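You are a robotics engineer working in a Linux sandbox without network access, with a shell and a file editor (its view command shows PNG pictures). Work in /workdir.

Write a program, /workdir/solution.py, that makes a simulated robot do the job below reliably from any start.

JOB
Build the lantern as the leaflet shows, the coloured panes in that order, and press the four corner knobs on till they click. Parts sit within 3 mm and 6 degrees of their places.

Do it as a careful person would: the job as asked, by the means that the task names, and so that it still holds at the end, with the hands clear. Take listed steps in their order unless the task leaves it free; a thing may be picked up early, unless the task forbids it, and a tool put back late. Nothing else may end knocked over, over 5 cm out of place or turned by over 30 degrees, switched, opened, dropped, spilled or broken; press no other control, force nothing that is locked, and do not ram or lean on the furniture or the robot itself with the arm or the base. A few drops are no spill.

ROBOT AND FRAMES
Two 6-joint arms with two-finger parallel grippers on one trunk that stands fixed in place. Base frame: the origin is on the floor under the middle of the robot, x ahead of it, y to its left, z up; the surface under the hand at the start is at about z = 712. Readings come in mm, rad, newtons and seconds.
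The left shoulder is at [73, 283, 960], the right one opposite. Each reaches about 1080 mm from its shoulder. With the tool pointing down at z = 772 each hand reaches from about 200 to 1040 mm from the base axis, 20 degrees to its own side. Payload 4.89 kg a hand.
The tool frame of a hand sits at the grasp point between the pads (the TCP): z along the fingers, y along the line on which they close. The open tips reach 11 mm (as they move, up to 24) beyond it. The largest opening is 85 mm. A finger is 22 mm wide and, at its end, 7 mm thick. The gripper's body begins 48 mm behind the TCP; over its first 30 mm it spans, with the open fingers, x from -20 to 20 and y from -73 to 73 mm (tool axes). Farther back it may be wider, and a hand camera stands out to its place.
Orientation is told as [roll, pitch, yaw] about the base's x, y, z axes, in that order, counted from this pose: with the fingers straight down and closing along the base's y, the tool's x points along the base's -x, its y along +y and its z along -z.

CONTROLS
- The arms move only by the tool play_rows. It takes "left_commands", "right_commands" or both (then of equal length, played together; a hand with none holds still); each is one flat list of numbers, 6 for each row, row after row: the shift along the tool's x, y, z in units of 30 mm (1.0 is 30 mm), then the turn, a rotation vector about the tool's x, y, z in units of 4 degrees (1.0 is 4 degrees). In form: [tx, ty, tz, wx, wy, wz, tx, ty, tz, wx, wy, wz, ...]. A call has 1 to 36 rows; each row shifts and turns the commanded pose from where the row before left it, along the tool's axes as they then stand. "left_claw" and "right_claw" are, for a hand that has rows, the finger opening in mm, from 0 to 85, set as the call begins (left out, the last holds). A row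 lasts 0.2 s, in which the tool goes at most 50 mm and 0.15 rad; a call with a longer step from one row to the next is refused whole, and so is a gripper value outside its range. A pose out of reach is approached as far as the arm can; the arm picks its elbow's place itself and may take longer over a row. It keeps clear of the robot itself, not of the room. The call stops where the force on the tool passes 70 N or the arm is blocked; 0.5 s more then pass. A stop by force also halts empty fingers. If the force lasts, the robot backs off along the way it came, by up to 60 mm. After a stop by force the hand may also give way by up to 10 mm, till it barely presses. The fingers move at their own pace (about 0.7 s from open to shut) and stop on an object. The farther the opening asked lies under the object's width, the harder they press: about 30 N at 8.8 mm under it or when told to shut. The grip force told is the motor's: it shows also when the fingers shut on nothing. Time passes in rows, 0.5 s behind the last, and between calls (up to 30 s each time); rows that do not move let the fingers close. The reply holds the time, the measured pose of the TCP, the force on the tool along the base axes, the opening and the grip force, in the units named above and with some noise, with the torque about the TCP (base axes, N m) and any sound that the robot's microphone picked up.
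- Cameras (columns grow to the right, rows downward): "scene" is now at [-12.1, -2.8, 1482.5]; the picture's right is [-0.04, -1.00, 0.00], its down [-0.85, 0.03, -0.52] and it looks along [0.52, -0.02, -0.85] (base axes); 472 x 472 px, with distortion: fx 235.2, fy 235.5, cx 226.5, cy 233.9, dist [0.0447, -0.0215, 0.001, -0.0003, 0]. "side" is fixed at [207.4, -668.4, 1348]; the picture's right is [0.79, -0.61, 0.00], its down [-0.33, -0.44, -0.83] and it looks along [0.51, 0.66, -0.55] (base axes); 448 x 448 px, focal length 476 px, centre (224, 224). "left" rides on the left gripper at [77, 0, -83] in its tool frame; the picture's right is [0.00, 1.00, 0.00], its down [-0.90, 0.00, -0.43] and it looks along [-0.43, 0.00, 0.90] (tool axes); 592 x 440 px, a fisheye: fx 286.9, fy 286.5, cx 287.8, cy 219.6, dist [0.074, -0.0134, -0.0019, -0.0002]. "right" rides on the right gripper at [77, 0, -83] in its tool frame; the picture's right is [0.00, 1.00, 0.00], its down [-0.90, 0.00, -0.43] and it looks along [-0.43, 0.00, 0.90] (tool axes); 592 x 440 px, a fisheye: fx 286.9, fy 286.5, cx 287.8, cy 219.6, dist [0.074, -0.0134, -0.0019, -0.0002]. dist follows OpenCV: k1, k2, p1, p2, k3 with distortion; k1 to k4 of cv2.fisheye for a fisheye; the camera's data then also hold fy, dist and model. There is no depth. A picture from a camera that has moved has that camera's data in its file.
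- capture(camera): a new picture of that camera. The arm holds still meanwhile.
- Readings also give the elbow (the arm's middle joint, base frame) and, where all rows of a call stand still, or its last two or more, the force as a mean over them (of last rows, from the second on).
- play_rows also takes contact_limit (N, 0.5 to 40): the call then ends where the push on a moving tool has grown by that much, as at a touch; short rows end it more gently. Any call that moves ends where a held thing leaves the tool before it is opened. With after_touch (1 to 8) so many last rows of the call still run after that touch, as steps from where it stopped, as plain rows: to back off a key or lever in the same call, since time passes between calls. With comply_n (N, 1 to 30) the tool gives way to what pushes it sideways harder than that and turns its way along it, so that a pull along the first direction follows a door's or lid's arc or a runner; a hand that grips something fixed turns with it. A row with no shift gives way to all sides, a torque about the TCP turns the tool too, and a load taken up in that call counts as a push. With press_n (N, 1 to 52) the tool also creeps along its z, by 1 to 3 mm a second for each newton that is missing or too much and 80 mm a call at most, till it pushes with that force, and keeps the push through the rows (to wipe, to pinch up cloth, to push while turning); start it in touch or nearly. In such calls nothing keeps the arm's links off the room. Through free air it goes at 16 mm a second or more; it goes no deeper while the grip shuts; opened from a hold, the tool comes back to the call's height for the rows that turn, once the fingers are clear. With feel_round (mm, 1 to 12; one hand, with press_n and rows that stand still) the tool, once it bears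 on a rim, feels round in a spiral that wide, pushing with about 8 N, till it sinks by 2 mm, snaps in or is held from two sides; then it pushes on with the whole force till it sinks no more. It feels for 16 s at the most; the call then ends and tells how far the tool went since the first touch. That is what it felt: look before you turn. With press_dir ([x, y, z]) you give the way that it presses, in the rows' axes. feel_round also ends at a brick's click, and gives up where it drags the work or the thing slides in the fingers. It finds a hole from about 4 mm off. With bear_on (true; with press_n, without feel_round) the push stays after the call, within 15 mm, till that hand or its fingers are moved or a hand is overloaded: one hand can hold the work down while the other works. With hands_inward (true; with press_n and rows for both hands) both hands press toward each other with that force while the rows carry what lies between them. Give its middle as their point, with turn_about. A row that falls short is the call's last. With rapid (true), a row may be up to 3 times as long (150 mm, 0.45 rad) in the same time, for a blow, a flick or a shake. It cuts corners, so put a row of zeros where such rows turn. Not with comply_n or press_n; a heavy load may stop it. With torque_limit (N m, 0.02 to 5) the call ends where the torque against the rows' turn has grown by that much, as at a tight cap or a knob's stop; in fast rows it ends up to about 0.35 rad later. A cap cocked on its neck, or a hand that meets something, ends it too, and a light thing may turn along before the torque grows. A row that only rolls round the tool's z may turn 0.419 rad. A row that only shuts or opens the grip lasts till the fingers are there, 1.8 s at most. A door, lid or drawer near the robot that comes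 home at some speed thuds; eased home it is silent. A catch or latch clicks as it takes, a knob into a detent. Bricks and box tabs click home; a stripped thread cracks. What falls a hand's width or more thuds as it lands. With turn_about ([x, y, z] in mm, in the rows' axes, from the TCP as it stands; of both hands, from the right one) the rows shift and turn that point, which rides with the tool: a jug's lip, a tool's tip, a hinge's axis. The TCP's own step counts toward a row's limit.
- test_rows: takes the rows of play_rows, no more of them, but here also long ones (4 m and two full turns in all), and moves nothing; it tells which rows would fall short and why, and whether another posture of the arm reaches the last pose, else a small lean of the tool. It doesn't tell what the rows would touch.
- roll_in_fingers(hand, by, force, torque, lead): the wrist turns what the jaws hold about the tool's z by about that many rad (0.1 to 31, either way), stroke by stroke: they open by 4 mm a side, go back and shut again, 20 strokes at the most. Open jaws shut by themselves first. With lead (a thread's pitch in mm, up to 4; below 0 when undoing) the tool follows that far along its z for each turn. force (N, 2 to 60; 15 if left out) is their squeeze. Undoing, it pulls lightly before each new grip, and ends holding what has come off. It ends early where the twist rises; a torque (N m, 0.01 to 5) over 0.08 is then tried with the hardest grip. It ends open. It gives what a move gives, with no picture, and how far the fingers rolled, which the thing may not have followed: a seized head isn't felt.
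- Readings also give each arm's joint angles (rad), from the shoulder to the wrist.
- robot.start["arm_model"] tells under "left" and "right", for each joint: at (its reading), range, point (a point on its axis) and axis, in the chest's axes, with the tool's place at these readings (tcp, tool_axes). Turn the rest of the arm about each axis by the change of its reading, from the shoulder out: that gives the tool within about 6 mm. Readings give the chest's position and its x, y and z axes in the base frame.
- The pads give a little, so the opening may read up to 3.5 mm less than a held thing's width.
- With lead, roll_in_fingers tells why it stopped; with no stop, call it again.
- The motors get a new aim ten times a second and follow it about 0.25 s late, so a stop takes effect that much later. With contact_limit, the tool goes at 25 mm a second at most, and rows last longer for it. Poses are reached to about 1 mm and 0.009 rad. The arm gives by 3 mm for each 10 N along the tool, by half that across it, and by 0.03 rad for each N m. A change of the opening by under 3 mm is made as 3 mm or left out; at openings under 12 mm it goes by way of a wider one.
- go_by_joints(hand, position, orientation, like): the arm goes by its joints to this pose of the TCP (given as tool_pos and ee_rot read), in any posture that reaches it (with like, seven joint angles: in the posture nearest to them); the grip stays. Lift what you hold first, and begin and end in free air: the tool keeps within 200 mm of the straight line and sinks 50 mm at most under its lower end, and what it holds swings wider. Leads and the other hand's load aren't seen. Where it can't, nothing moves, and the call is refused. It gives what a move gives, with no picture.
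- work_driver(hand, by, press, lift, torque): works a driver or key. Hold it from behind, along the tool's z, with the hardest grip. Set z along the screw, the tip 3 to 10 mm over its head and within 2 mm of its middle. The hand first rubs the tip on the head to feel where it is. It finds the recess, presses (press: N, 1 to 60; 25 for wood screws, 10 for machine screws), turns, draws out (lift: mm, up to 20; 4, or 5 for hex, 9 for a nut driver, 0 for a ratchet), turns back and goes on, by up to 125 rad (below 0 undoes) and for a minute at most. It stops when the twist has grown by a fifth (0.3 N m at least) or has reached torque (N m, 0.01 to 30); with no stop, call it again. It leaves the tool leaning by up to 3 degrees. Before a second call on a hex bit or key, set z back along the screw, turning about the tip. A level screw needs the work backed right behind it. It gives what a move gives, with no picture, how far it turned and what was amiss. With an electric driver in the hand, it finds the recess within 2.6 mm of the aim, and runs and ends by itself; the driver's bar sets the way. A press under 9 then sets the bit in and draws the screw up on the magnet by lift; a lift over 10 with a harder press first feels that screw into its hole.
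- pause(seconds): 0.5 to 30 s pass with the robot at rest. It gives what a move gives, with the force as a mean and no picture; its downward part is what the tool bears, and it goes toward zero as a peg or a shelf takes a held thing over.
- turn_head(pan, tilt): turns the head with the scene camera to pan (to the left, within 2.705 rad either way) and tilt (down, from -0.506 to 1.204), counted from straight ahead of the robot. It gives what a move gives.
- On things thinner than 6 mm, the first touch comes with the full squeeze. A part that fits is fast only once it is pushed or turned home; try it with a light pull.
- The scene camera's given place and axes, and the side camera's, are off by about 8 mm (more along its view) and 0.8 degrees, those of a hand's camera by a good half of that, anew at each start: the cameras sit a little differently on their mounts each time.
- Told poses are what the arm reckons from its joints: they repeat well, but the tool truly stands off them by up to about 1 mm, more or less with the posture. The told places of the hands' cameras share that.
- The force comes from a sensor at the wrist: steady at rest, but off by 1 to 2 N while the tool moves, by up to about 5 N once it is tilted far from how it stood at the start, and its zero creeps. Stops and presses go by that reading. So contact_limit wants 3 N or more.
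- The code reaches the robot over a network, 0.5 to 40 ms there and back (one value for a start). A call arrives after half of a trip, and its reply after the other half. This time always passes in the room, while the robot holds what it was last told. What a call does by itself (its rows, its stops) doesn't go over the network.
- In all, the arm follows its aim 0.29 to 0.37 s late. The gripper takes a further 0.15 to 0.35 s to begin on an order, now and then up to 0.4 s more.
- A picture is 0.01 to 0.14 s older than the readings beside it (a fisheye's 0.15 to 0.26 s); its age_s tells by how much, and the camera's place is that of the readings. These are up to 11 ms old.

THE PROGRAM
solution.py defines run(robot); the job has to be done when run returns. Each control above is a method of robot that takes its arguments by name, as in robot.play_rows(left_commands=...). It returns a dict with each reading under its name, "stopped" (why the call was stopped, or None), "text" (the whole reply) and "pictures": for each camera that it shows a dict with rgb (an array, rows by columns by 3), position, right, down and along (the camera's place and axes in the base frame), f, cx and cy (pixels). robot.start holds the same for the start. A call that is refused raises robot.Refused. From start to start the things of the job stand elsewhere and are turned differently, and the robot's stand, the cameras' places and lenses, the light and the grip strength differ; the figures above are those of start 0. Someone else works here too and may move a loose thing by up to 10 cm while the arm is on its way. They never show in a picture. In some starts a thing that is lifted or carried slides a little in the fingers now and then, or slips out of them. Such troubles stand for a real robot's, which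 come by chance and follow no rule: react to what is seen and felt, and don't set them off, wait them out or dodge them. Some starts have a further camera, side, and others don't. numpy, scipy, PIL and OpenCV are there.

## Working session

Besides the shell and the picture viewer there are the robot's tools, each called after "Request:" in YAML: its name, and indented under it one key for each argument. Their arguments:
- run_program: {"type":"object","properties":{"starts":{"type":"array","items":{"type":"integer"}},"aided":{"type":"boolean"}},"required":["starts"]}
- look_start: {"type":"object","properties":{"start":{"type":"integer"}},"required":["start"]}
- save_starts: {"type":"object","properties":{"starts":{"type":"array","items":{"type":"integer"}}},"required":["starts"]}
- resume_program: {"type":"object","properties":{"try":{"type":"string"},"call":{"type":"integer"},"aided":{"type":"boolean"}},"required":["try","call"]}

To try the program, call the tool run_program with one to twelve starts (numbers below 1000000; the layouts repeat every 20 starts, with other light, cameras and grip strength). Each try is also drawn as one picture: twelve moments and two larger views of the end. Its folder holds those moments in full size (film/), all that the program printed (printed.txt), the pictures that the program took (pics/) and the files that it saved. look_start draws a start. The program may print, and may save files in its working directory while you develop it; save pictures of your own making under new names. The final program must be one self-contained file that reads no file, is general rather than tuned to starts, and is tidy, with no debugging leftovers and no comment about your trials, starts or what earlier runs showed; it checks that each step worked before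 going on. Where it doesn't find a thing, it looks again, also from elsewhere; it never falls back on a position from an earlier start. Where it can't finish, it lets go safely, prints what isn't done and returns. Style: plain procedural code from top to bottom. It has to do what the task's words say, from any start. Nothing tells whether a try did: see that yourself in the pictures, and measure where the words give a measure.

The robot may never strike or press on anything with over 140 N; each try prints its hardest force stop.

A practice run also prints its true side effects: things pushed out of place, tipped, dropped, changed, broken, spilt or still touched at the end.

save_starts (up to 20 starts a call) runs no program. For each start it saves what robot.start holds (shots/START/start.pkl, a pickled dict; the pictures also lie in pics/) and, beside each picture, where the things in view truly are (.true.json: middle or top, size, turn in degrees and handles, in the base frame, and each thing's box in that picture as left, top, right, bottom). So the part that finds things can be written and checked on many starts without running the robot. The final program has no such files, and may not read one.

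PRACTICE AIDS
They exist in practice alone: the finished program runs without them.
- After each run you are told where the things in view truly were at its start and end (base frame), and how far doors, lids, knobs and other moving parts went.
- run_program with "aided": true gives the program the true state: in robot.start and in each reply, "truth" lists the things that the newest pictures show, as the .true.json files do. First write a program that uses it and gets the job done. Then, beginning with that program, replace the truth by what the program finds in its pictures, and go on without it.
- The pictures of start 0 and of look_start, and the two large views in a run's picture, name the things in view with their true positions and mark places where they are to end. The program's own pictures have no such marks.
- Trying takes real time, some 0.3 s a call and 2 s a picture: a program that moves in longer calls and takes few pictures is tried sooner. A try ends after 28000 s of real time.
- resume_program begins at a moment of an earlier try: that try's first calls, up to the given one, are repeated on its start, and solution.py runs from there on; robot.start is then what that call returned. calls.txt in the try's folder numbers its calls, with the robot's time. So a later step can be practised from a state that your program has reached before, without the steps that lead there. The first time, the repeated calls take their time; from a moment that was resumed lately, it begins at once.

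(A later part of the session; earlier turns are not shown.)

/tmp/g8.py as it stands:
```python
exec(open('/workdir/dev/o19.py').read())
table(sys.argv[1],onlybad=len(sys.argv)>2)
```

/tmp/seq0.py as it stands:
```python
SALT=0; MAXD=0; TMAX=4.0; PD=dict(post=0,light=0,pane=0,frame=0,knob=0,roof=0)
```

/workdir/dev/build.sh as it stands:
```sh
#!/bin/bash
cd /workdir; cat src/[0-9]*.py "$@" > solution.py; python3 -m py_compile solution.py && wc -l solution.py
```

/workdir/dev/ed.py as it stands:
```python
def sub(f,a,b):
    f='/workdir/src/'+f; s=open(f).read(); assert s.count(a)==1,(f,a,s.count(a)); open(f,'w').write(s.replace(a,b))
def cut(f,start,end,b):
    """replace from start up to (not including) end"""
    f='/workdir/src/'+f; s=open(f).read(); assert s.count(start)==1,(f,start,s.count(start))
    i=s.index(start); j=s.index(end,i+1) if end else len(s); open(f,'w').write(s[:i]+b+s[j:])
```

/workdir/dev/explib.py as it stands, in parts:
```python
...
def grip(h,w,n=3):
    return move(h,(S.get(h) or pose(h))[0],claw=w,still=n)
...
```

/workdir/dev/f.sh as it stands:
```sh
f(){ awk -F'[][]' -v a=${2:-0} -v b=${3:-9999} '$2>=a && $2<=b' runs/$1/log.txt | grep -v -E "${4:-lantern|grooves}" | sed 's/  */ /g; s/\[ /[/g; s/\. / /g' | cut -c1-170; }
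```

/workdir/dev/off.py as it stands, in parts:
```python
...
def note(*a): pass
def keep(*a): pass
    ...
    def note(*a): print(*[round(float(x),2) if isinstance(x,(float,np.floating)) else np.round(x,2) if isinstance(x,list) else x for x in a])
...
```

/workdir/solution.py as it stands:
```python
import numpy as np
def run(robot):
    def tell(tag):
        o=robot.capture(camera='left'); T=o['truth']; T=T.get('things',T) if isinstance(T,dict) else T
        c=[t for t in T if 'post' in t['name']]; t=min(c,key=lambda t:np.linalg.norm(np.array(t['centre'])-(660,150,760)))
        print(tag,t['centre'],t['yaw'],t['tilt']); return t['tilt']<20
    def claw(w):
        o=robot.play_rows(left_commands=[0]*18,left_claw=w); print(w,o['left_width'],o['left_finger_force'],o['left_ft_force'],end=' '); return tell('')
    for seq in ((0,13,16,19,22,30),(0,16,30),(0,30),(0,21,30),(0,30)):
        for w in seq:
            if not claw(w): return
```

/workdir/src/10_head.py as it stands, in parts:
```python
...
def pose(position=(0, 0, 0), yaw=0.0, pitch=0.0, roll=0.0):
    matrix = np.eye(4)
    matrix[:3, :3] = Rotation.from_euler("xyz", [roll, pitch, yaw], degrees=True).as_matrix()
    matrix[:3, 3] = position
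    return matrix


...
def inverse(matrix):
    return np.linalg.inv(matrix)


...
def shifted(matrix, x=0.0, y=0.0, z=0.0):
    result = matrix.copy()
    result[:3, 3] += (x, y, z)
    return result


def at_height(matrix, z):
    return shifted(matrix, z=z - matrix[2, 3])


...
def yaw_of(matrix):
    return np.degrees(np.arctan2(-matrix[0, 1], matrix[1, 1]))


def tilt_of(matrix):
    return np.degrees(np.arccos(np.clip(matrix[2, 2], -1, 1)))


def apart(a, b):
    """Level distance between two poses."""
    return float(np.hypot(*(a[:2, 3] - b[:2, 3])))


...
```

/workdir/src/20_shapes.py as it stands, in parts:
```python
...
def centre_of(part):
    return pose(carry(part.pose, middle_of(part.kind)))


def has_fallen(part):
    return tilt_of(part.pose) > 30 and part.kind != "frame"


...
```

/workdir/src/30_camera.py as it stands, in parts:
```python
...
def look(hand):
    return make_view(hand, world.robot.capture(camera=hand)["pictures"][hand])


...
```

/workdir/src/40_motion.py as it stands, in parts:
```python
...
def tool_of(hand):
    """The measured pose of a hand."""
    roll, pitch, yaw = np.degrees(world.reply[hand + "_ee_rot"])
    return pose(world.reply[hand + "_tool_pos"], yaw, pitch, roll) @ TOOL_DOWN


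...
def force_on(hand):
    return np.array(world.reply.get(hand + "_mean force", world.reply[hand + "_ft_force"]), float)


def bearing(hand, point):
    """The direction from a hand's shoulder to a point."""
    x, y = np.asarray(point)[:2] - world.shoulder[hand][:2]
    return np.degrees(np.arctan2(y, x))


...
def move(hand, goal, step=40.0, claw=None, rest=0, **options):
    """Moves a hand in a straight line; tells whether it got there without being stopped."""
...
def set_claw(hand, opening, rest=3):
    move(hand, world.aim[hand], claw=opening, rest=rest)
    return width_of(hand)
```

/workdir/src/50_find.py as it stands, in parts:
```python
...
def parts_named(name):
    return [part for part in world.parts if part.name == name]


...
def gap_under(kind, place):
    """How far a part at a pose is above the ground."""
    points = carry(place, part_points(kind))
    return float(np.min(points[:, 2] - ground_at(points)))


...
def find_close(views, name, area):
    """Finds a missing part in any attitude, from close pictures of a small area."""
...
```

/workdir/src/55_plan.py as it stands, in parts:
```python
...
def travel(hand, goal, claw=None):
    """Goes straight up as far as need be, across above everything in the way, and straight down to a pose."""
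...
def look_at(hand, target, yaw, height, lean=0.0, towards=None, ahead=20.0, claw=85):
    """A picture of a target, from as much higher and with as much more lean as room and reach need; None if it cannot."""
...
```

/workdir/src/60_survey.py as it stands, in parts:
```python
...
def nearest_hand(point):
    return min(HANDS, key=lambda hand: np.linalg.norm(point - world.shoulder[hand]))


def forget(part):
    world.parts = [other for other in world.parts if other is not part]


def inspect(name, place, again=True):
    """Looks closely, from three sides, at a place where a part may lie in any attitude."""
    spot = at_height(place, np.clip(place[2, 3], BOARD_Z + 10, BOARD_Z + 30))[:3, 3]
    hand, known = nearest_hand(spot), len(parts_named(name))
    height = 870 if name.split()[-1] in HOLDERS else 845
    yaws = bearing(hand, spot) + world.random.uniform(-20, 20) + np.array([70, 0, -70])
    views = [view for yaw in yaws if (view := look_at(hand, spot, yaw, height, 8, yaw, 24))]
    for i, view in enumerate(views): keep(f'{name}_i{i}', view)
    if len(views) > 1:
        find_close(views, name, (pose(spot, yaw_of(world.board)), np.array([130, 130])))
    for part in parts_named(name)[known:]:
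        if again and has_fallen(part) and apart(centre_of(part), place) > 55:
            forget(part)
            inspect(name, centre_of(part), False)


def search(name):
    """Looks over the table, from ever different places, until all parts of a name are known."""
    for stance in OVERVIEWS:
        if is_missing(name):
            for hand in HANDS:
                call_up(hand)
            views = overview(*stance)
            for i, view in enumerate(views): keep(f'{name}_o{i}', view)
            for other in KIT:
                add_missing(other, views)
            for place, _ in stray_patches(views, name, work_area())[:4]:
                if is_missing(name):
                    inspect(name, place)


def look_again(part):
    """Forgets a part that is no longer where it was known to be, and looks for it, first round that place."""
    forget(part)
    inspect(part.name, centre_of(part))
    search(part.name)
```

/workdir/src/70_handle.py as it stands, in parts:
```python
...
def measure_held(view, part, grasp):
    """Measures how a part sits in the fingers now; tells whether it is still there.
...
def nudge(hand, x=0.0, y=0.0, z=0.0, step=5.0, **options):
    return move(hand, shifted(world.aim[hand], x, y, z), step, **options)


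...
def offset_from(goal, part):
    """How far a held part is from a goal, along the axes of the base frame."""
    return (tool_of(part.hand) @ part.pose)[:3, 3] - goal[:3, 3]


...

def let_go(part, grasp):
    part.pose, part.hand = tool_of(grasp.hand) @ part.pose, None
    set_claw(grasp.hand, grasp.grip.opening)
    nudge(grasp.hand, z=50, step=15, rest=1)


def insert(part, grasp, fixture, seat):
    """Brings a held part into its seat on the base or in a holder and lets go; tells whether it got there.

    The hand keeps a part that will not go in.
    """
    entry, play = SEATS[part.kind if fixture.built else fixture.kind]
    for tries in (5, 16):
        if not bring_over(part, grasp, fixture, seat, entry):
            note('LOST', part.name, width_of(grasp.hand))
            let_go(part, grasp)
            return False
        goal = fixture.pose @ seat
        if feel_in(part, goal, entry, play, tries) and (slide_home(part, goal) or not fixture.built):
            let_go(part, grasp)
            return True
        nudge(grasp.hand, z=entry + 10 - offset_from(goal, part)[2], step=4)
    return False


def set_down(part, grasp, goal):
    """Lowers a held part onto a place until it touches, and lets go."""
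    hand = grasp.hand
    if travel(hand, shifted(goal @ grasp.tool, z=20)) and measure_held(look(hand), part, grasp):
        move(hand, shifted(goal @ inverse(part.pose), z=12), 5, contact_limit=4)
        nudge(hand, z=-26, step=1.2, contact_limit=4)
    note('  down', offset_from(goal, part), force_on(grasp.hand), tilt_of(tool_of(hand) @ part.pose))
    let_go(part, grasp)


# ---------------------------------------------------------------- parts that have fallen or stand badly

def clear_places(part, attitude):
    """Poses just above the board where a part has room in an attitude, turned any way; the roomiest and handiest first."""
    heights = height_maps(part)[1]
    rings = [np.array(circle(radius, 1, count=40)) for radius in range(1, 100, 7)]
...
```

```bash
cd /workdir; . dev/f.sh; f 022_start44 95 300 "lantern|grooves|stray|found|tilt|probe|seated" | cut -c1-130 | head -64
```

```text
[97] loose post [0.78, 0.7] [599.9 210 729.9 0 -0.2 -0.7] 0.16
[101] gripped 18.0 31.1 [-0.06 0.22 0.35] 0.17 0.48
[104] !! stopped in row 9 (right hand): the held thing left the tool; the commanded pose is now the measured one {}
[104] MISS right [-80.6 -16.07 -0.59 0.07 -0.18 34.53] stopped in row 9 (right hand): the held thing left the tool; the commanded 
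[105] held post 0.0 [0.1, 0.04] [0.17 0 0.48 0 0 0 ]
[105] LOST post 0.0
[114] TRUE post [530.0, 73.0, 727.0] -6.0 90 EST [529.69 73.19 725.9 ]
[114] AGAIN post
[114] take post right 11.7 [500.3 49.2 745 -0.9 -45 40.1] -> [518.4 -374.2 822.5 -0 44.7 0.6]
[119] loose post [0.83, 0.75] [566.9 104.2 727.1 -95.5 -89.6 134.9] 90.04
[125] gripped 18.0 30.7 [1.46 0.5 0.96] -0.16 0.37
[130] held post 0.35 [0.58, 0.5] [-0.05 0.04 0.62 -0.09 0.06 -0.1 ]
[132] down [0.39 -0.74 -6.81] [-1.3 -0.1 -2.7] 0.06
[140] TRUE post [500.0, -376.0, 778.0] 1.0 0 EST [500.65 -377.02 776.47]
[140] AGAIN post
[140] relay post [444.8 149.8 832.7 174.7 -2.1 78.3]
[140] take post right 3.0 [500.1 -377.7 797.9 2.1 0 -11.7] -> [449 149.9 805.8 2.1 0 -11.7]
[144] loose post [0.69, 0.59] [495.4 -377.3 825.8 175.8 -0.7 72.5] 175.71
[147] loose post [0.64, 0.56] [495.4 -377.2 825.8 176.1 -0.5 73.5] 176.03
[150] gripped 18.3 31.1 [0.18 0.12 -0.28] -0.15 -0.16
[153] !! stopped in row 5 (right hand): the held thing left the tool; the commanded pose is now the measured one {}
[153] MISS right [-110.29 -360.5 -13.06 1.53 0.89 3.63] stopped in row 5 (right hand): the held thing left the tool; the commanded
[153] down [35.67 -374.79 62.15] [0.7 -0.1 -0.3] 175.66
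[167] TRUE post [513.0, -294.0, 740.0] 4.0 74 EST [512.73 -292.91 740.76]
[167] AGAIN post
[167] take post left 9.5 [506.8 -260.9 766.6 12.5 -34.4 -94.9] -> [512 89.9 822.7 -0 39.1 -40.7]
[171] loose post [0.54, 0.44] [516.8 -338.8 727.6 -73.5 -4.3 3.9] 73.55
[174] loose post [0.51, 0.43] [516.7 -340.5 726.7 -73.9 -1.5 4.1] 73.92
[178] gripped 18.0 30.3 [0.84 -1.03 0.72] 0.32 -0.03
[183] held post 0.21 [0.28, 0.25] [0.24 0.02 -0.07 0.19 0.08 -0.06]
[185] down [0.63 -0.03 -8.33] [-1.6 1.2 -0.9] 0.21
[193] TRUE post [500.0, 100.0, 778.0] 50.0 0 EST [499.9 100.18 771.82]
[193] AGAIN post
[193] relay post [448.1 149.7 833 178.1 0.6 139 ]
[193] take post right 3.4 [499.6 100.2 793.2 -0.6 0 49 ] -> [449.3 150.6 805.9 -0.6 0 49 ]
[198] loose post [0.69, 0.66] [496.5 96.9 825.8 177.4 0.1 139.2] 177.4
[201] loose post [0.71, 0.6] [497.7 98.2 824.9 178.5 0.1 139.9] 178.47
[205] gripped 18.0 30.6 [0.41 0.46 -0.55] -0.63 0.23
[210] held post 0.6 [0.57, 0.6] [-3.33 -0.01 5.25 0.15 2.4 0.07]
[212] down [1.3 0.48 -13.03] [-0.1 0.6 0.8] 178.01
[228] TRUE post [503.0, 199.0, 727.0] 173.0 90 EST [503.04 199.06 726.22]
[228] AGAIN post
[228] take post left 14.4 [505.3 202.6 745.9 1.1 -40 -127.1] -> [466.4 140.5 788.7 0 49.9 -30.9]
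[231] loose post [0.18, 0.1] [474.3 160.7 726.9 -78.1 89.2 -24.4] 89.84
[234] loose post [0.29, 0.21] [474.3 160.4 726.7 -81.9 89.3 -28.1] 89.9
[238] gripped 18.0 30.9 [-0.12 -0.88 -0.12] -0.58 0.26
[243] held post 0.21 [0.53, 0.52] [-0.49 -0.16 0.18 0.03 -0.16 0.22]
[245] down [1.04 -0.54 -7.46] [-2.6 1.4 0.2] 0.75
[253] TRUE post [451.0, 149.0, 778.0] 150.0 1 EST [450.55 148.4 777.23]
[253] AGAIN post
[259] loose post [0.81, 0.73] [450.9 149.5 728.7 -0.6 0.1 149.6] 0.62
[259] loose post [0.81, 0.73] [450.9 149.5 728.7 -0.6 0.1 149.6] 0.62
[259] take post left 0.1 [450.9 149.5 809.6 0 0 -30.4] -> [558.1 -97.3 814.3 -0.1 0.1 0.2]
[261] loose post [0.83, 0.75] [450 149.7 730 -0.5 0.2 149.2] 0.55
[264] loose post [0.82, 0.74] [450.5 149.8 729.7 -0.6 0.5 150.2] 0.75
[268] gripped 18.0 30.6 [0.15 0.75 0.61] 0.4 -0.16
[273] held post 0.76 [0.76, 0.71] [0.46 -0.1 0.27 0.02 0.05 -0.04]
[275] held post 0.77 [0.77, 0.72] [0.37 -0.1 0.36 0.01 0.22 -0.07]
[283] check post 0.76 [-0.54 0.19 0 -0.03 0.02 0.66]
[283] take post left 1.6 [675 279.7 810.4 0 0 90.5] -> [557.3 -2.5 814 0 -0.2 -89.6]
[288] loose post [0.71, 0.63] [675.4 280.2 730 -0.1 0 -89.6] 0.1
[291] loose post [0.72, 0.64] [675.5 280.7 729.8 0 0.1 -90.1] 0.11
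[294] gripped 18.0 30.6 [0.28 0.49 0.48] 0.19 0.25
[299] held post 0.44 [0.44, 0.34] [0.47 -0.08 0.72 -0.2 0.09 0.04]
```

```bash
cd /workdir; cat > /tmp/e2.py <<'E'
exec(open('/workdir/dev/ed.py').read())
cut('60_survey.py','def inspect(','def search(','''def inspect(name, place, doubted=None, again=True):
    """Looks closely, from three sides, at a place where a part may lie in any attitude.

    A known part that is in doubt counts as an obstacle until the pictures are taken, and is forgotten then.
    """
    spot = at_height(place, np.clip(place[2, 3], BOARD_Z + 10, BOARD_Z + 30))[:3, 3]
    hand, height = nearest_hand(spot), 870 if name.split()[-1] in HOLDERS else 845
    yaws = bearing(hand, spot) + world.random.uniform(-20, 20) + np.array([70, 0, -70])
    views = [view for yaw in yaws if (view := look_at(hand, spot, yaw, height, 8, yaw, 24))]
    world.parts = [part for part in world.parts if part is not doubted]
    known = len(parts_named(name))
    for i, view in enumerate(views): keep(f'{name}_i{i}', view)
    if len(views) > 1:
        find_close(views, name, (pose(spot, yaw_of(world.board)), np.array([130, 130])))
    for part in parts_named(name)[known:]:
        if again and has_fallen(part) and apart(centre_of(part), place) > 55:
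            inspect(name, centre_of(part), part, False)


''')
cut('60_survey.py','def forget(','def inspect(','')
cut('60_survey.py','def look_again(',None,'''def look_again(part):
    """Looks for a part that may no longer be where it was known to be, first round that place."""
    inspect(part.name, centre_of(part), part)
    search(part.name)


''')
cut('70_handle.py','def let_go(','def insert(','''def let_go(part, grasp, lost=False):
    """Opens the hand and draws it back. A part that was lost is expected on the ground below."""
    part.pose, part.hand = tool_of(grasp.hand) @ part.pose, None
    if lost:
        part.pose = shifted(part.pose, z=-gap_under(part.kind, part.pose))
    set_claw(grasp.hand, grasp.grip.opening)
    nudge(grasp.hand, z=50, step=15, rest=1)


''')
sub('70_handle.py','''            let_go(part, grasp)
            return False''','''            let_go(part, grasp, lost=True)
            return False''')
cut('70_handle.py','def set_down(','# ---------------------------------------------------------------- parts that have','''def set_down(part, grasp, goal):
    """Lowers a held part onto a place until it touches, and lets go; of a post by degrees, or it would topple."""
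    hand = grasp.hand
    travel(hand, shifted(goal @ grasp.tool, z=20))
    held = measure_held(look(hand), part, grasp)
    if held:
        move(hand, shifted(goal @ inverse(part.pose), z=12), 5, contact_limit=4)
        nudge(hand, z=-26, step=1.2, contact_limit=4)
        for slack in (-5, -2, 1.2) if part.kind == "post" else ():
            set_claw(hand, grasp.grip.width + slack)
    note('  down', offset_from(goal, part), force_on(grasp.hand), tilt_of(tool_of(hand) @ part.pose))
    let_go(part, grasp, lost=not held)


''')
E
python3 /tmp/e2.py; grep -n "forget" src/*.py; (timeout 2000 python3 -u /tmp/g8.py post 1 > /tmp/a1 2>&1 &) ; (timeout 2000 python3 -u /tmp/g8.py pane 1 > /tmp/a2 2>&1 &) ; sleep 560; cat /tmp/a1 /tmp/a2
```

```text
022_start44/k167 true 74.0 est 80 err 4.2 ev 0.59 BAD
post bad 1 of 36 11.7 s each
```

```bash
cd /workdir; cat /tmp/a1 /tmp/a2; pgrep -af g8.py; grep -n "lost" src/70_handle.py; grep -n "doubted" src/60_survey.py; dev/build.sh dev/hook.py dev/inject.py /tmp/seq0.py
```

```text
022_start44/k167 true 74.0 est 80 err 4.2 ev 0.59 BAD
post bad 1 of 36 11.7 s each
pane bad 0 of 60 9.7 s each
213:def let_go(part, grasp, lost=False):
214:    """Opens the hand and draws it back. A part that was lost is expected on the ground below."""
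216:    if lost:
231:            let_go(part, grasp, lost=True)
252:    let_go(part, grasp, lost=not held)
127:def inspect(name, place, doubted=None, again=True):
136:    world.parts = [part for part in world.parts if part is not doubted]
2007 solution.py
```

```bash
cd /workdir; echo "SALT=5; MAXD=3; TMAX=4.0; PD=dict(post=0.04,light=0.7,pane=0.04,frame=0.7,knob=0.04,roof=0.8)" > /tmp/seq1.py; dev/build.sh dev/hook.py dev/inject.py /tmp/seq1.py
```

```text
2007 solution.py
```

Request:
run_program:
  starts: [50,51,52,53,56,58,59,55]
  aided: true

```text
start 50: the program ran to its end; ended at 955 s after 549 calls; force stops 0; side effects: none; picture: runs/027_start50/film.png
truly, at the start (base frame, mm): grooved lantern post middle [725.0, 230.0, 778.0], turned -90.0 degrees; grooved lantern post middle [725.0, 160.0, 778.0], turned -90.0 degrees; grooved lantern post middle [650.0, 230.0, 778.0], turned 0.0 degrees; grooved lantern post middle [650.0, 160.0, 778.0], turned 0.0 degrees; red resin pane middle [729.0, -405.0, 763.0], turned -90.0 degrees; yellow resin pane middle [659.0, -270.0, 763.0], turned -90.0 degrees; green resin pane middle [729.0, -270.0, 763.0], turned -90.0 degrees; blue resin pane middle [659.0, -405.0, 763.0], turned -90.0 degrees; battery tea light middle [594.0, 197.0, 736.0], turned -60.0 degrees; lantern top frame middle [540.0, -270.0, 730.0], turned -90.0 degrees; copper lantern roof middle [466.0, -445.0, 743.0], turned 46.0 degrees; corner knob middle [461.0, 100.0, 722.0], turned 133.0 degrees; corner knob middle [513.0, -39.0, 728.0], turned 179.0 degrees; corner knob middle [620.0, 67.0, 728.0], turned 45.0 degrees; corner knob middle [483.0, 37.0, 728.0], turned 45.0 degrees; lantern project board middle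 [615.0, -100.0, 724.0], turned -90.0 degrees
truly, at the end (base frame, mm): grooved lantern post middle [703.0, -146.0, 782.0], turned -91.0 degrees; grooved lantern post middle [609.0, -147.0, 782.0], turned -180.0 degrees; grooved lantern post middle [702.0, -52.0, 782.0], turned 0.0 degrees; grooved lantern post middle [608.0, -53.0, 782.0], turned 90.0 degrees; red resin pane middle [609.0, -100.0, 779.0], turned -90.0 degrees; yellow resin pane middle [656.0, -146.0, 779.0], turned -180.0 degrees; green resin pane middle [703.0, -99.0, 779.0], turned -90.0 degrees; blue resin pane middle [655.0, -52.0, 779.0], turned -180.0 degrees; battery tea light middle [656.0, -99.0, 747.0], turned -8.0 degrees; lantern top frame middle [656.0, -100.0, 830.0], turned -180.0 degrees; copper lantern roof middle [656.0, -99.0, 854.0], turned 90.0 degrees; corner knob middle [703.0, -146.0, 845.0], turned 147.0 degrees; corner knob middle [702.0, -52.0, 845.0], turned -174.0 degrees; corner knob middle [609.0, -147.0, 845.0], turned 33.0 degrees; corner knob middle [608.0, -53.0, 845.0], turned 27.0 degrees
truly, parts that move: left desk unit top drawer slides from 0 (shut) to 313 (open) mm: 0 at the start, 0 to 0 on the way, 0 at the end; middle desk unit top drawer slides from 0 (shut) to 313 (open) mm: 0 at the start, 0 to 0 on the way, 0 at the end
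The lantern is built.

start 51: the program ran to its end; ended at 1057 s after 596 calls; force stops 0; side effects: none; picture: runs/027_start51/film.png
truly, at the start (base frame, mm): grooved lantern post middle [675.0, 280.0, 778.0], turned -90.0 degrees; grooved lantern post middle [675.0, 210.0, 778.0], turned -90.0 degrees; grooved lantern post middle [600.0, 280.0, 778.0], turned 0.0 degrees; grooved lantern post middle [600.0, 210.0, 778.0], turned 0.0 degrees; red resin pane middle [679.0, -355.0, 763.0], turned -90.0 degrees; yellow resin pane middle [609.0, -220.0, 763.0], turned -90.0 degrees; green resin pane middle [679.0, -220.0, 763.0], turned -90.0 degrees; blue resin pane middle [609.0, -355.0, 763.0], turned -90.0 degrees; battery tea light middle [476.0, 88.0, 736.0], turned 157.0 degrees; lantern top frame middle [490.0, -220.0, 730.0], turned -90.0 degrees; copper lantern roof middle [540.0, -393.0, 744.0], turned 95.0 degrees; corner knob middle [577.0, 327.0, 728.0], turned 78.0 degrees; corner knob middle [556.0, 231.0, 728.0], turned -125.0 degrees; corner knob middle [492.0, -35.0, 728.0], turned 59.0 degrees; corner knob middle [412.0, -28.0, 722.0], turned 46.0 degrees; lantern base middle [605.0, -50.0, 726.0], turned -90.0 degrees
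truly, at the end (base frame, mm): grooved lantern post middle [558.0, -97.0, 782.0], turned 180.0 degrees; grooved lantern post middle [652.0, -97.0, 782.0], turned -89.0 degrees; grooved lantern post middle [652.0, -3.0, 782.0], turned -1.0 degrees; grooved lantern post middle [558.0, -3.0, 782.0], turned 90.0 degrees; red resin pane middle [558.0, -50.0, 779.0], turned -90.0 degrees; yellow resin pane middle [604.0, -97.0, 779.0], turned 1.0 degrees; green resin pane middle [651.0, -50.0, 779.0], turned -90.0 degrees; blue resin pane middle [604.0, -2.0, 779.0], turned -180.0 degrees; battery tea light middle [604.0, -50.0, 747.0], turned 102.0 degrees; lantern top frame middle [605.0, -50.0, 830.0], turned 0.0 degrees; copper lantern roof middle [605.0, -50.0, 854.0], turned 90.0 degrees; corner knob middle [558.0, -97.0, 845.0], turned 62.0 degrees; corner knob middle [652.0, -97.0, 845.0], turned -152.0 degrees; corner knob middle [652.0, -3.0, 845.0], turned 62.0 degrees; corner knob middle [558.0, -3.0, 845.0], turned 91.0 degrees
The lantern is built.

start 52: the program ran to its end; ended at 862 s after 544 calls; force stops 0; side effects: none; picture: runs/027_start52/film.png
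truly, at the start (base frame, mm): grooved lantern post middle [725.0, 230.0, 778.0], turned -90.0 degrees; grooved lantern post middle [725.0, 160.0, 778.0], turned -90.0 degrees; grooved lantern post middle [650.0, 230.0, 778.0], turned 0.0 degrees; grooved lantern post middle [650.0, 160.0, 778.0], turned 0.0 degrees; red resin pane middle [729.0, -405.0, 763.0], turned -90.0 degrees; yellow resin pane middle [659.0, -270.0, 763.0], turned -90.0 degrees; green resin pane middle [729.0, -270.0, 763.0], turned -90.0 degrees; blue resin pane middle [659.0, -405.0, 763.0], turned -90.0 degrees; battery tea light middle [633.0, 26.0, 736.0], turned 76.0 degrees; lantern top frame middle [540.0, -270.0, 730.0], turned -90.0 degrees; copper lantern roof middle [519.0, -118.0, 744.0], turned -142.0 degrees; corner knob middle [521.0, 71.0, 728.0], turned -62.0 degrees; corner knob middle [463.0, -45.0, 722.0], turned 98.0 degrees; corner knob middle [598.0, 182.0, 728.0], turned -105.0 degrees; corner knob middle [504.0, 32.0, 728.0], turned 69.0 degrees; felt pen middle [962.0, 170.0, 1014.0], turned -99.0 degrees
truly, at the end (base frame, mm): grooved lantern post middle [608.0, -147.0, 782.0], turned 178.0 degrees; grooved lantern post middle [702.0, -147.0, 782.0], turned -89.0 degrees; grooved lantern post middle [702.0, -53.0, 782.0], turned -1.0 degrees; grooved lantern post middle [609.0, -53.0, 782.0], turned 90.0 degrees; red resin pane middle [609.0, -100.0, 779.0], turned -90.0 degrees; yellow resin pane middle [655.0, -147.0, 779.0], turned 180.0 degrees; green resin pane middle [702.0, -100.0, 779.0], turned -90.0 degrees; blue resin pane middle [656.0, -53.0, 779.0], turned 180.0 degrees; battery tea light middle [655.0, -100.0, 747.0], turned 45.0 degrees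; lantern top frame middle [655.0, -100.0, 830.0], turned 180.0 degrees; copper lantern roof middle [519.0, -118.0, 744.0], turned -142.0 degrees; corner knob middle [608.0, -147.0, 845.0], turned -78.0 degrees; corner knob middle [702.0, -147.0, 846.0], turned 107.0 degrees; corner knob middle [702.0, -53.0, 845.0], turned -122.0 degrees; corner knob middle [609.0, -53.0, 845.0], turned 56.0 degrees
truly, parts that move: left desk unit top drawer slides from 0 (shut) to 313 (open) mm: 0 at the start, 0 to 0 on the way, 0 at the end; middle desk unit top drawer slides from 0 (shut) to 313 (open) mm: 0 at the start, 0 to 0 on the way, 0 at the end
Stopped: no knob is to be seen
Not built in: 1 x roof, 1 x knob

start 53: the program ran to its end; ended at 937 s after 585 calls; force stops 0; side effects: none; picture: runs/027_start53/film.png
truly, at the start (base frame, mm): grooved lantern post middle [825.0, 180.0, 778.0], turned -90.0 degrees; grooved lantern post middle [825.0, 110.0, 778.0], turned -90.0 degrees; grooved lantern post middle [750.0, 180.0, 778.0], turned 0.0 degrees; grooved lantern post middle [750.0, 110.0, 778.0], turned 0.0 degrees; red resin pane middle [829.0, -455.0, 763.0], turned -90.0 degrees; yellow resin pane middle [759.0, -320.0, 763.0], turned -90.0 degrees; green resin pane middle [829.0, -320.0, 763.0], turned -90.0 degrees; blue resin pane middle [759.0, -455.0, 763.0], turned -90.0 degrees; battery tea light middle [747.0, 228.0, 736.0], turned -144.0 degrees; lantern top frame middle [640.0, -320.0, 730.0], turned -90.0 degrees; copper lantern roof middle [561.0, -509.0, 742.0], turned -106.0 degrees; corner knob middle [677.0, 243.0, 722.0], turned 106.0 degrees; corner knob middle [843.0, 239.0, 722.0], turned 23.0 degrees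; corner knob middle [657.0, -179.0, 728.0], turned 103.0 degrees; corner knob middle [829.0, -38.0, 728.0], turned 66.0 degrees; lantern base middle [755.0, -150.0, 726.0], turned -90.0 degrees
truly, at the end (base frame, mm): grooved lantern post middle [706.0, -199.0, 782.0], turned -180.0 degrees; grooved lantern post middle [706.0, -104.0, 782.0], turned 90.0 degrees; grooved lantern post middle [800.0, -104.0, 782.0], turned -1.0 degrees; grooved lantern post middle [800.0, -199.0, 782.0], turned -90.0 degrees; red resin pane middle [705.0, -152.0, 779.0], turned 90.0 degrees; yellow resin pane middle [752.0, -199.0, 779.0], turned -180.0 degrees; green resin pane middle [800.0, -152.0, 779.0], turned -90.0 degrees; blue resin pane middle [752.0, -104.0, 779.0], turned 0.0 degrees; battery tea light middle [753.0, -151.0, 747.0], turned 114.0 degrees; lantern top frame middle [753.0, -151.0, 830.0], turned 180.0 degrees; copper lantern roof middle [754.0, -151.0, 854.0], turned -90.0 degrees; corner knob middle [706.0, -104.0, 845.0], turned 135.0 degrees; corner knob middle [706.0, -199.0, 845.0], turned 71.0 degrees; corner knob middle [800.0, -104.0, 845.0], turned 134.0 degrees; corner knob middle [800.0, -199.0, 845.0], turned 67.0 degrees; left desk unit top drawer middle [534.0, 433.0, 603.0], slid to 0.0 (shut 0.0, open 313.0)
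truly, parts that move: left desk unit top drawer slides from 0 (shut) to 313 (open) mm: 0 at the start, 0 to 0 on the way, 0 at the end; middle desk unit top drawer slides from 0 (shut) to 313 (open) mm: 0 at the start, 0 to 0 on the way, 0 at the end
The lantern is built.

start 56: the program ran to its end; ended at 782 s after 476 calls; force stops 0; side effects: none; picture: runs/027_start56/film.png
truly, at the start (base frame, mm): grooved lantern post middle [725.0, 180.0, 778.0], turned -90.0 degrees; grooved lantern post middle [725.0, 110.0, 778.0], turned -90.0 degrees; grooved lantern post middle [650.0, 180.0, 778.0], turned 0.0 degrees; grooved lantern post middle [650.0, 110.0, 778.0], turned 0.0 degrees; red resin pane middle [729.0, -455.0, 763.0], turned -90.0 degrees; yellow resin pane middle [659.0, -320.0, 763.0], turned -90.0 degrees; green resin pane middle [729.0, -320.0, 763.0], turned -90.0 degrees; blue resin pane middle [659.0, -455.0, 763.0], turned -90.0 degrees; battery tea light middle [541.0, 246.0, 733.0], turned -178.0 degrees; lantern top frame middle [540.0, -320.0, 730.0], turned -90.0 degrees; copper lantern roof middle [493.0, -186.0, 744.0], turned -91.0 degrees; corner knob middle [665.0, 72.0, 728.0], turned -77.0 degrees; corner knob middle [561.0, -141.0, 728.0], turned 155.0 degrees; corner knob middle [615.0, 203.0, 728.0], turned -162.0 degrees; corner knob middle [648.0, 32.0, 728.0], turned -71.0 degrees; lantern project board middle [615.0, -150.0, 724.0], turned -90.0 degrees
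truly, at the end (base frame, mm): grooved lantern post middle [607.0, -197.0, 782.0], turned 180.0 degrees; grooved lantern post middle [702.0, -197.0, 782.0], turned -90.0 degrees; grooved lantern post middle [702.0, -103.0, 782.0], turned 0.0 degrees; grooved lantern post middle [608.0, -103.0, 782.0], turned 90.0 degrees; red resin pane middle [607.0, -149.0, 779.0], turned 90.0 degrees; yellow resin pane middle [654.0, -197.0, 779.0], turned 180.0 degrees; green resin pane middle [701.0, -150.0, 779.0], turned -90.0 degrees; blue resin pane middle [655.0, -103.0, 779.0], turned 0.0 degrees; battery tea light middle [654.0, -150.0, 747.0], turned 89.0 degrees; lantern top frame middle [655.0, -149.0, 830.0], turned 180.0 degrees; copper lantern roof middle [656.0, -149.0, 854.0], turned -90.0 degrees; corner knob middle [608.0, -103.0, 845.0], turned -46.0 degrees; corner knob middle [702.0, -197.0, 845.0], turned 167.0 degrees; corner knob middle [702.0, -103.0, 845.0], turned 168.0 degrees; corner knob middle [607.0, -197.0, 845.0], turned -86.0 degrees
truly, parts that move: left desk unit top drawer slides from 0 (shut) to 313 (open) mm: 0 at the start, 0 to 0 on the way, 0 at the end; middle desk unit top drawer slides from 0 (shut) to 313 (open) mm: 0 at the start, 0 to 0 on the way, 0 at the end
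Not built in: 1 x post, 1 x knob

start 58: the program ran to its end; ended at 1055 s after 569 calls; force stops 0; side effects: none; picture: runs/027_start58/film.png
truly, at the start (base frame, mm): grooved lantern post middle [725.0, 230.0, 778.0], turned -90.0 degrees; grooved lantern post middle [725.0, 160.0, 778.0], turned -90.0 degrees; grooved lantern post middle [650.0, 230.0, 778.0], turned 0.0 degrees; grooved lantern post middle [650.0, 160.0, 778.0], turned 0.0 degrees; red resin pane middle [729.0, -405.0, 763.0], turned -90.0 degrees; yellow resin pane middle [659.0, -270.0, 763.0], turned -90.0 degrees; green resin pane middle [729.0, -270.0, 763.0], turned -90.0 degrees; blue resin pane middle [659.0, -405.0, 763.0], turned -90.0 degrees; battery tea light middle [478.0, 38.0, 736.0], turned 151.0 degrees; lantern top frame middle [540.0, -270.0, 730.0], turned -90.0 degrees; copper lantern roof middle [593.0, -485.0, 744.0], turned -152.0 degrees; corner knob middle [605.0, 166.0, 728.0], turned 102.0 degrees; corner knob middle [545.0, 171.0, 728.0], turned -66.0 degrees; corner knob middle [574.0, 71.0, 728.0], turned -151.0 degrees; corner knob middle [732.0, -190.0, 728.0], turned -158.0 degrees; felt pen middle [963.0, 186.0, 1010.0], turned -100.0 degrees
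truly, at the end (base frame, mm): grooved lantern post middle [608.0, -148.0, 782.0], turned -180.0 degrees; grooved lantern post middle [702.0, -147.0, 782.0], turned -89.0 degrees; grooved lantern post middle [701.0, -53.0, 782.0], turned 2.0 degrees; grooved lantern post middle [607.0, -54.0, 782.0], turned 90.0 degrees; red resin pane middle [607.0, -102.0, 779.0], turned -90.0 degrees; yellow resin pane middle [654.0, -148.0, 779.0], turned -179.0 degrees; green resin pane middle [702.0, -101.0, 779.0], turned -90.0 degrees; blue resin pane middle [653.0, -54.0, 779.0], turned -180.0 degrees; battery tea light middle [655.0, -100.0, 747.0], turned 103.0 degrees; lantern top frame middle [655.0, -101.0, 830.0], turned -180.0 degrees; copper lantern roof middle [593.0, -486.0, 743.0], turned -152.0 degrees; corner knob middle [605.0, 166.0, 728.0], turned 102.0 degrees; corner knob middle [545.0, 171.0, 728.0], turned -66.0 degrees; corner knob middle [574.0, 71.0, 728.0], turned -151.0 degrees; corner knob middle [732.0, -190.0, 728.0], turned -158.0 degrees
truly, parts that move: left desk unit top drawer slides from 0 (shut) to 313 (open) mm: 0 at the start, 0 to 0 on the way, 0 at the end; middle desk unit top drawer slides from 0 (shut) to 313 (open) mm: 0 at the start, 0 to 0 on the way, 0 at the end
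Stopped: a knob would not go into its place
Not built in: 1 x roof, 4 x knob

start 59: the program ran to its end; ended at 2581 s after 845 calls; force stops 0; side effects: none; picture: runs/027_start59/film.png
truly, at the start (base frame, mm): grooved lantern post middle [725.0, 330.0, 778.0], turned -90.0 degrees; grooved lantern post middle [725.0, 260.0, 778.0], turned -90.0 degrees; grooved lantern post middle [650.0, 330.0, 778.0], turned 0.0 degrees; grooved lantern post middle [650.0, 260.0, 778.0], turned 0.0 degrees; red resin pane middle [729.0, -305.0, 763.0], turned -90.0 degrees; yellow resin pane middle [659.0, -170.0, 763.0], turned -90.0 degrees; green resin pane middle [729.0, -170.0, 763.0], turned -90.0 degrees; blue resin pane middle [659.0, -305.0, 763.0], turned -90.0 degrees; battery tea light middle [616.0, 122.0, 736.0], turned -55.0 degrees; lantern top frame middle [540.0, -170.0, 730.0], turned -90.0 degrees; copper lantern roof middle [497.0, -363.0, 744.0], turned 136.0 degrees; corner knob middle [685.0, 152.0, 728.0], turned -106.0 degrees; corner knob middle [423.0, -44.0, 722.0], turned 29.0 degrees; corner knob middle [746.0, 418.0, 722.0], turned 13.0 degrees; corner knob middle [462.0, 96.0, 722.0], turned 126.0 degrees; felt pen middle [962.0, 270.0, 1014.0], turned -99.0 degrees
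truly, at the end (base frame, mm): grooved lantern post middle [606.0, -48.0, 782.0], turned -180.0 degrees; grooved lantern post middle [700.0, -49.0, 783.0], turned -90.0 degrees; grooved lantern post middle [700.0, 47.0, 783.0], turned 0.0 degrees; grooved lantern post middle [605.0, 46.0, 782.0], turned 90.0 degrees; red resin pane middle [605.0, 0.0, 779.0], turned -90.0 degrees; yellow resin pane middle [653.0, -48.0, 779.0], turned -1.0 degrees; green resin pane middle [700.0, -1.0, 779.0], turned -90.0 degrees; blue resin pane middle [652.0, 47.0, 779.0], turned 180.0 degrees; battery tea light middle [652.0, -1.0, 747.0], turned -99.0 degrees; lantern top frame middle [645.0, -15.0, 840.0], turned 13.0 degrees; copper lantern roof middle [493.0, -363.0, 744.0], turned 136.0 degrees; corner knob middle [684.0, 151.0, 728.0], turned -107.0 degrees; corner knob middle [423.0, -44.0, 722.0], turned 29.0 degrees; corner knob middle [746.0, 418.0, 722.0], turned 13.0 degrees; corner knob middle [462.0, 96.0, 722.0], turned 126.0 degrees
Stopped: no frame is to be seen
Not built in: 1 x frame, 1 x roof, 4 x knob

start 55: the program ran to its end; ended at 808 s after 487 calls; force stops 0; side effects: none; picture: runs/027_start55/film.png
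truly, at the start (base frame, mm): grooved lantern post middle [775.0, 280.0, 778.0], turned -90.0 degrees; grooved lantern post middle [775.0, 210.0, 778.0], turned -90.0 degrees; grooved lantern post middle [700.0, 280.0, 778.0], turned 0.0 degrees; grooved lantern post middle [700.0, 210.0, 778.0], turned 0.0 degrees; red resin pane middle [779.0, -355.0, 763.0], turned -90.0 degrees; yellow resin pane middle [709.0, -220.0, 763.0], turned -90.0 degrees; green resin pane middle [779.0, -220.0, 763.0], turned -90.0 degrees; blue resin pane middle [709.0, -355.0, 763.0], turned -90.0 degrees; battery tea light middle [604.0, 212.0, 736.0], turned 115.0 degrees; lantern top frame middle [590.0, -220.0, 730.0], turned -90.0 degrees; copper lantern roof middle [514.0, -406.0, 742.0], turned 179.0 degrees; corner knob middle [740.0, 344.0, 722.0], turned 6.0 degrees; corner knob middle [546.0, -3.0, 728.0], turned 17.0 degrees; corner knob middle [631.0, 305.0, 728.0], turned -121.0 degrees; corner knob middle [597.0, 5.0, 728.0], turned 4.0 degrees; felt pen middle [1012.0, 220.0, 1014.0], turned -99.0 degrees
truly, at the end (base frame, mm): grooved lantern post middle [658.0, -98.0, 782.0], turned -180.0 degrees; grooved lantern post middle [752.0, -98.0, 782.0], turned -90.0 degrees; grooved lantern post middle [752.0, -4.0, 782.0], turned 0.0 degrees; grooved lantern post middle [658.0, -3.0, 782.0], turned 89.0 degrees; red resin pane middle [658.0, -51.0, 779.0], turned -90.0 degrees; yellow resin pane middle [706.0, -98.0, 779.0], turned 180.0 degrees; green resin pane middle [752.0, -51.0, 779.0], turned -90.0 degrees; blue resin pane middle [705.0, -4.0, 779.0], turned -180.0 degrees; battery tea light middle [705.0, -50.0, 747.0], turned 63.0 degrees; lantern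 top frame middle [705.0, -51.0, 830.0], turned 0.0 degrees; copper lantern roof middle [706.0, -50.0, 854.0], turned -180.0 degrees; corner knob middle [752.0, -4.0, 845.0], turned 65.0 degrees; corner knob middle [753.0, -98.0, 845.0], turned 1.0 degrees; corner knob middle [658.0, -98.0, 845.0], turned -151.0 degrees; corner knob middle [658.0, -3.0, 845.0], turned 21.0 degrees
truly, parts that move: left desk unit top drawer slides from 0 (shut) to 313 (open) mm: 0 at the start, 0 to 0 on the way, 0 at the end; middle desk unit top drawer slides from 0 (shut) to 313 (open) mm: 0 at the start, 0 to 0 on the way, 0 at the end
The lantern is built.
```

```bash
cd /workdir; python3 dev/sum.py 027 | cut -c1-700; . dev/f.sh; echo; grep final runs/027_start56/log.txt | cut -c1-500; f 027_start52 0 9999 "lantern|grooves" | grep -B8 -A14 "check knob 0.[0-3]" | cut -c1-130| head -50
```

```text
50: poL2 poL1 poR1 poL1 DROP li@152 t11 again@165 liL1 t2 again@202 blR1 grR1 yeR1 reR1 frR1 knL1 * DROP kn@371 t81 again@382 t0 again@408 knR1 * knR1 * knR1 * DROP ro@510 t0 again@520 roR1 DONE 542 t 936.9 cpu 111
51: poL1 poL1 poR1 DROP po@125 t90 again@142 relay@142 t90 again@171 t0 again@200 poL4 DROP li@253 t0 again@264 DROP li@275 t0 again@287 liR1 blR1 grR1 yeL1 slid[-3,0,0,0,0,0] reR1 frL1 knL1 * knL1 * knR1 * knR1 * roR1 DONE 589 t 1038.3 cpu 118
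52: poL2 poL1 poR1 poL1 liR1 blR1 grR1 yeR1 reR1 frR1 knR1 * knR1 * knR1 * DROP kn@394 again@484 UNFINISHED@542 no knob is to be seen
53: poR2 poL1 poL1(c0.37) poL1 poL10 DROP li@194 t0 again@204 DROP li@215 t0 again@225 relay@225 t0 again@250 DROP li@262 t0 again@277 liR1 blR1 grR1 yeR1 slid[5,0,3,0,-1,0] reR1 frR1 knL1 * knR1 * knL1 * knR1 * roR1 DONE 576 t 915.9 cpu 87
55: poL1 poL1 poL1 poL1 liR1 blR1 grR1 yeR3 reR1 DROP fr@280 t0 again@291 DROP fr@301 t0 again@311 frL1 knL1 * knL1 * knL1 * knR1 * roR1 DONE 480 t 788.8 cpu 72
56: poL1 poR1 poR1 poL1 liR1 blR1 grR1 yeR1 t2 again@253 reR1 slid[-3,0,-1,0,0,0] DROP fr@291 t0 again@301 frR1 knL1 * knL1 * knL1 * knR1 * roR1 DONE 468 t 761.6 cpu 76
58: poL1 poL2 poR1 poL3 DROP li@159 t0 again@170 DROP li@182 t0 again@193 DROP li@204 t0 again@215 liR1 blR1 grR1 yeR1 reR1 frR2s2 t0 again@380 t0 again@390 t0 again@400 t0 again@410 t0 again@420 t0 again@430 t0 again@439 t0 again@448 t0 again@458 t0 again@468 t0 again@477 t0 again@486 t0 again@496 t0 again@506 t0 again@516 t0 again@528 t0 again@538 t0 again@547 t0 again@556 t0 again@566 UNFINISHED@566 a knob would not go into its place
59: poL1 poL1 poL1 poL1 liR1 blR1 grR6 yeL1 slid[3,0,2,0,0,0] reR1 DROP fr@306 t3 again@318 DROP fr@329 t173 again@339 DROP fr@353 again@501 again@715 UNFINISHED@843 no frame is to be seen

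[475] final [('base', 276, 0.39), ('blue pane', 36, 0.11), ('green pane', 0, 0.0), ('yellow pane', 36, 0.94), ('post', 131, 0.15), ('post', 271, 0.39), ('post', 270, 0.59), ('post', 131, 0.77), ('roof', 725, 0.45), ('light', 0, 0.0), ('knob', 223, 0.15), ('knob', 235, 0.34), ('knob', 265, 0.43), ('knob', 263, 0.31), ('red pane', 66, 0.81), ('frame', 672, 0.61)]
```

```bash
cd /workdir; . dev/f.sh; f 027_start52 385 545 "lantern|grooves" | cut -c1-130| head -24; echo; f 027_start58 364 392 | cut -c1-130; echo; f 027_start59 340 420 | cut -c1-130 | head -20; f 027_start56 468 476 xxx | cut -c1-150 | head -3
```

```text
[385] loose knob [0.75, 0.67] [463.6 -44.7 711.9 0 -0.1 0.4] 0.08
[388] loose knob [0.74, 0.66] [463.7 -44.7 711.8 -0 -0.2 1 ] 0.18
[391] gripped 18.8 31.3 [-0.37 -0.06 0.72] 0.31 -0.21
[394] DROPPED knob [702.2 -147.5 874.1 0.2 0.2 14.7] B [656.9 -100 ]
[396] LOST knob 0.0
[484] AGAIN knob
[542] UNFINISHED no knob is to be seen

[364] probe [1 1] True [0.58 0.7 -4.54] [-0.1 -0.3 6.1] [-0.97 -1.08 -0.17]
[366] seated False [0.73 1.03 4.77] [0 -0.3 0 ]
[368] seated False [0.96 1.73 1.37] [-0.2 -1.2 0.1]
[371] check frame 0.58 [-0.63 0.11 -0.51 -0.08 0.07 -0.09]
[371] MARK frame t 621.5 cpu 60
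[380] stray knob [731.6 -190.7] [10.19 8.78] 0.82 [732.1 -190.6 717.6 0 -0.1 1 ] 0.12
[380] found knob 0.82 [732.1 -190.6 717.6 0 -0.1 1 ]
[380] TRUE knob [574.0, 71.0, 728.0] -151.0 0 EST [732.07 -190.56 727.65]
[380] tilt 0.12
[380] AGAIN knob
[390] stray knob [732.1 -191.6] [10 9.] 0.8 [732 -190.9 718 0 -0.1 0.1] 0.07
[390] found knob 0.8 [732 -190.9 718 0 -0.1 0.1]
[390] TRUE knob [574.0, 71.0, 728.0] -151.0 0 EST [731.96 -190.86 727.98]
[390] tilt 0.07
[390] AGAIN knob

[343] loose frame [0.89, 0.81] [632.3 -144.5 732.7 6 -2.4 -79.9] 6.42
[346] loose frame [0.87, 0.79] [632.4 -144.4 732.9 5.9 -2.5 -80 ] 6.43
[350] gripped 32.0 42.8 [-0.28 -0.57 0.31] 1.57 -0.24
[353] DROPPED frame [652.4 -20 874.4 0.5 -0.4 -169.5] B [652.6 -0.2]
[355] LOST frame 0.0
[364] stray frame [645.2 7.8] [58 55.] 0.18 [657 -5.4 744.9 -0.8 -0.1 -0.1] 0.81
[364] stray frame [649.3 -61.3] [44.04 7.22] 0.13 [658.3 -42.6 789.3 49.7 -0 -156.1] 49.68
[364] stray frame [594.2 -23.2] [26 9.] 0.36 [646.7 -4.9 731.7 2.6 12.9 -89.2] 13.2
[381] stray frame [638.4 7.2] [67.95 40.74] 0.23 [660.1 3.7 737.2 -9.6 -0 -89.1] 9.62
[381] stray frame [652.7 -63.3] [46 12.] 0.18 [642.9 -27 800.9 8.4 35.7 109.9] 36.56
[389] stray frame [686.3 -48.3] [81.1 43.46] 0.22 [662.3 -37.8 757.5 -35.6 1.6 -155.8] 35.66
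[389] stray frame [650.2 17.7] [30 20.] 0.24 [658.4 -9.3 777.3 0.4 35.4 -67.9] 35.44
[389] stray frame [594.2 -34.4] [14 8.] 0.37 [646.3 -5.2 731.3 -3.5 1.8 -179.6] 3.98
[397] stray frame [654.2 26.7] [48 23.] 0.33 [645 -8 726.4 0.2 -1.1 179.9] 1.1
[397] stray frame [593.4 -1.3] [47.12 10.08] 0.09 [616.9 -11.3 780.4 49.3 0.3 141.1] 49.31
[397] stray frame [644.2 -59.4] [38 7.] 0.24 [623.1 -20 800.7 -48.9 7.8 -71.3] 49.39
[415] stray frame [654.7 38.7] [49.19 24.37] 0.29 [673.8 24.4 782.7 4.3 -49.9 99.3] 50.08
[415] stray frame [739 37.] [44.16 11.17] 0.18 [680 5.4 743.2 58 4.6 166.6] 58.11
[415] stray frame [653.3 -60.3] [48.04 8.11] 0.16 [635.8 -31.2 772.5 0.2 -49.9 -102.2] 49.9
[468] check roof 0.63 [0.51 -0.15 1.53 0.36 -0.65 0.36]
[468] MARK roof t 761.6 cpu 76
[475] lantern [-0.46 -0.86 -0.03 -0.09 0.19 0.07] [654.4 -150.1 734.1 -0 0.4 -0.2] [0.48, 0.43, 0.0, 0.0, 0.45, 0.68, 0.76, 0.0, 0.57, 0.0, 0.37, 0.21
```

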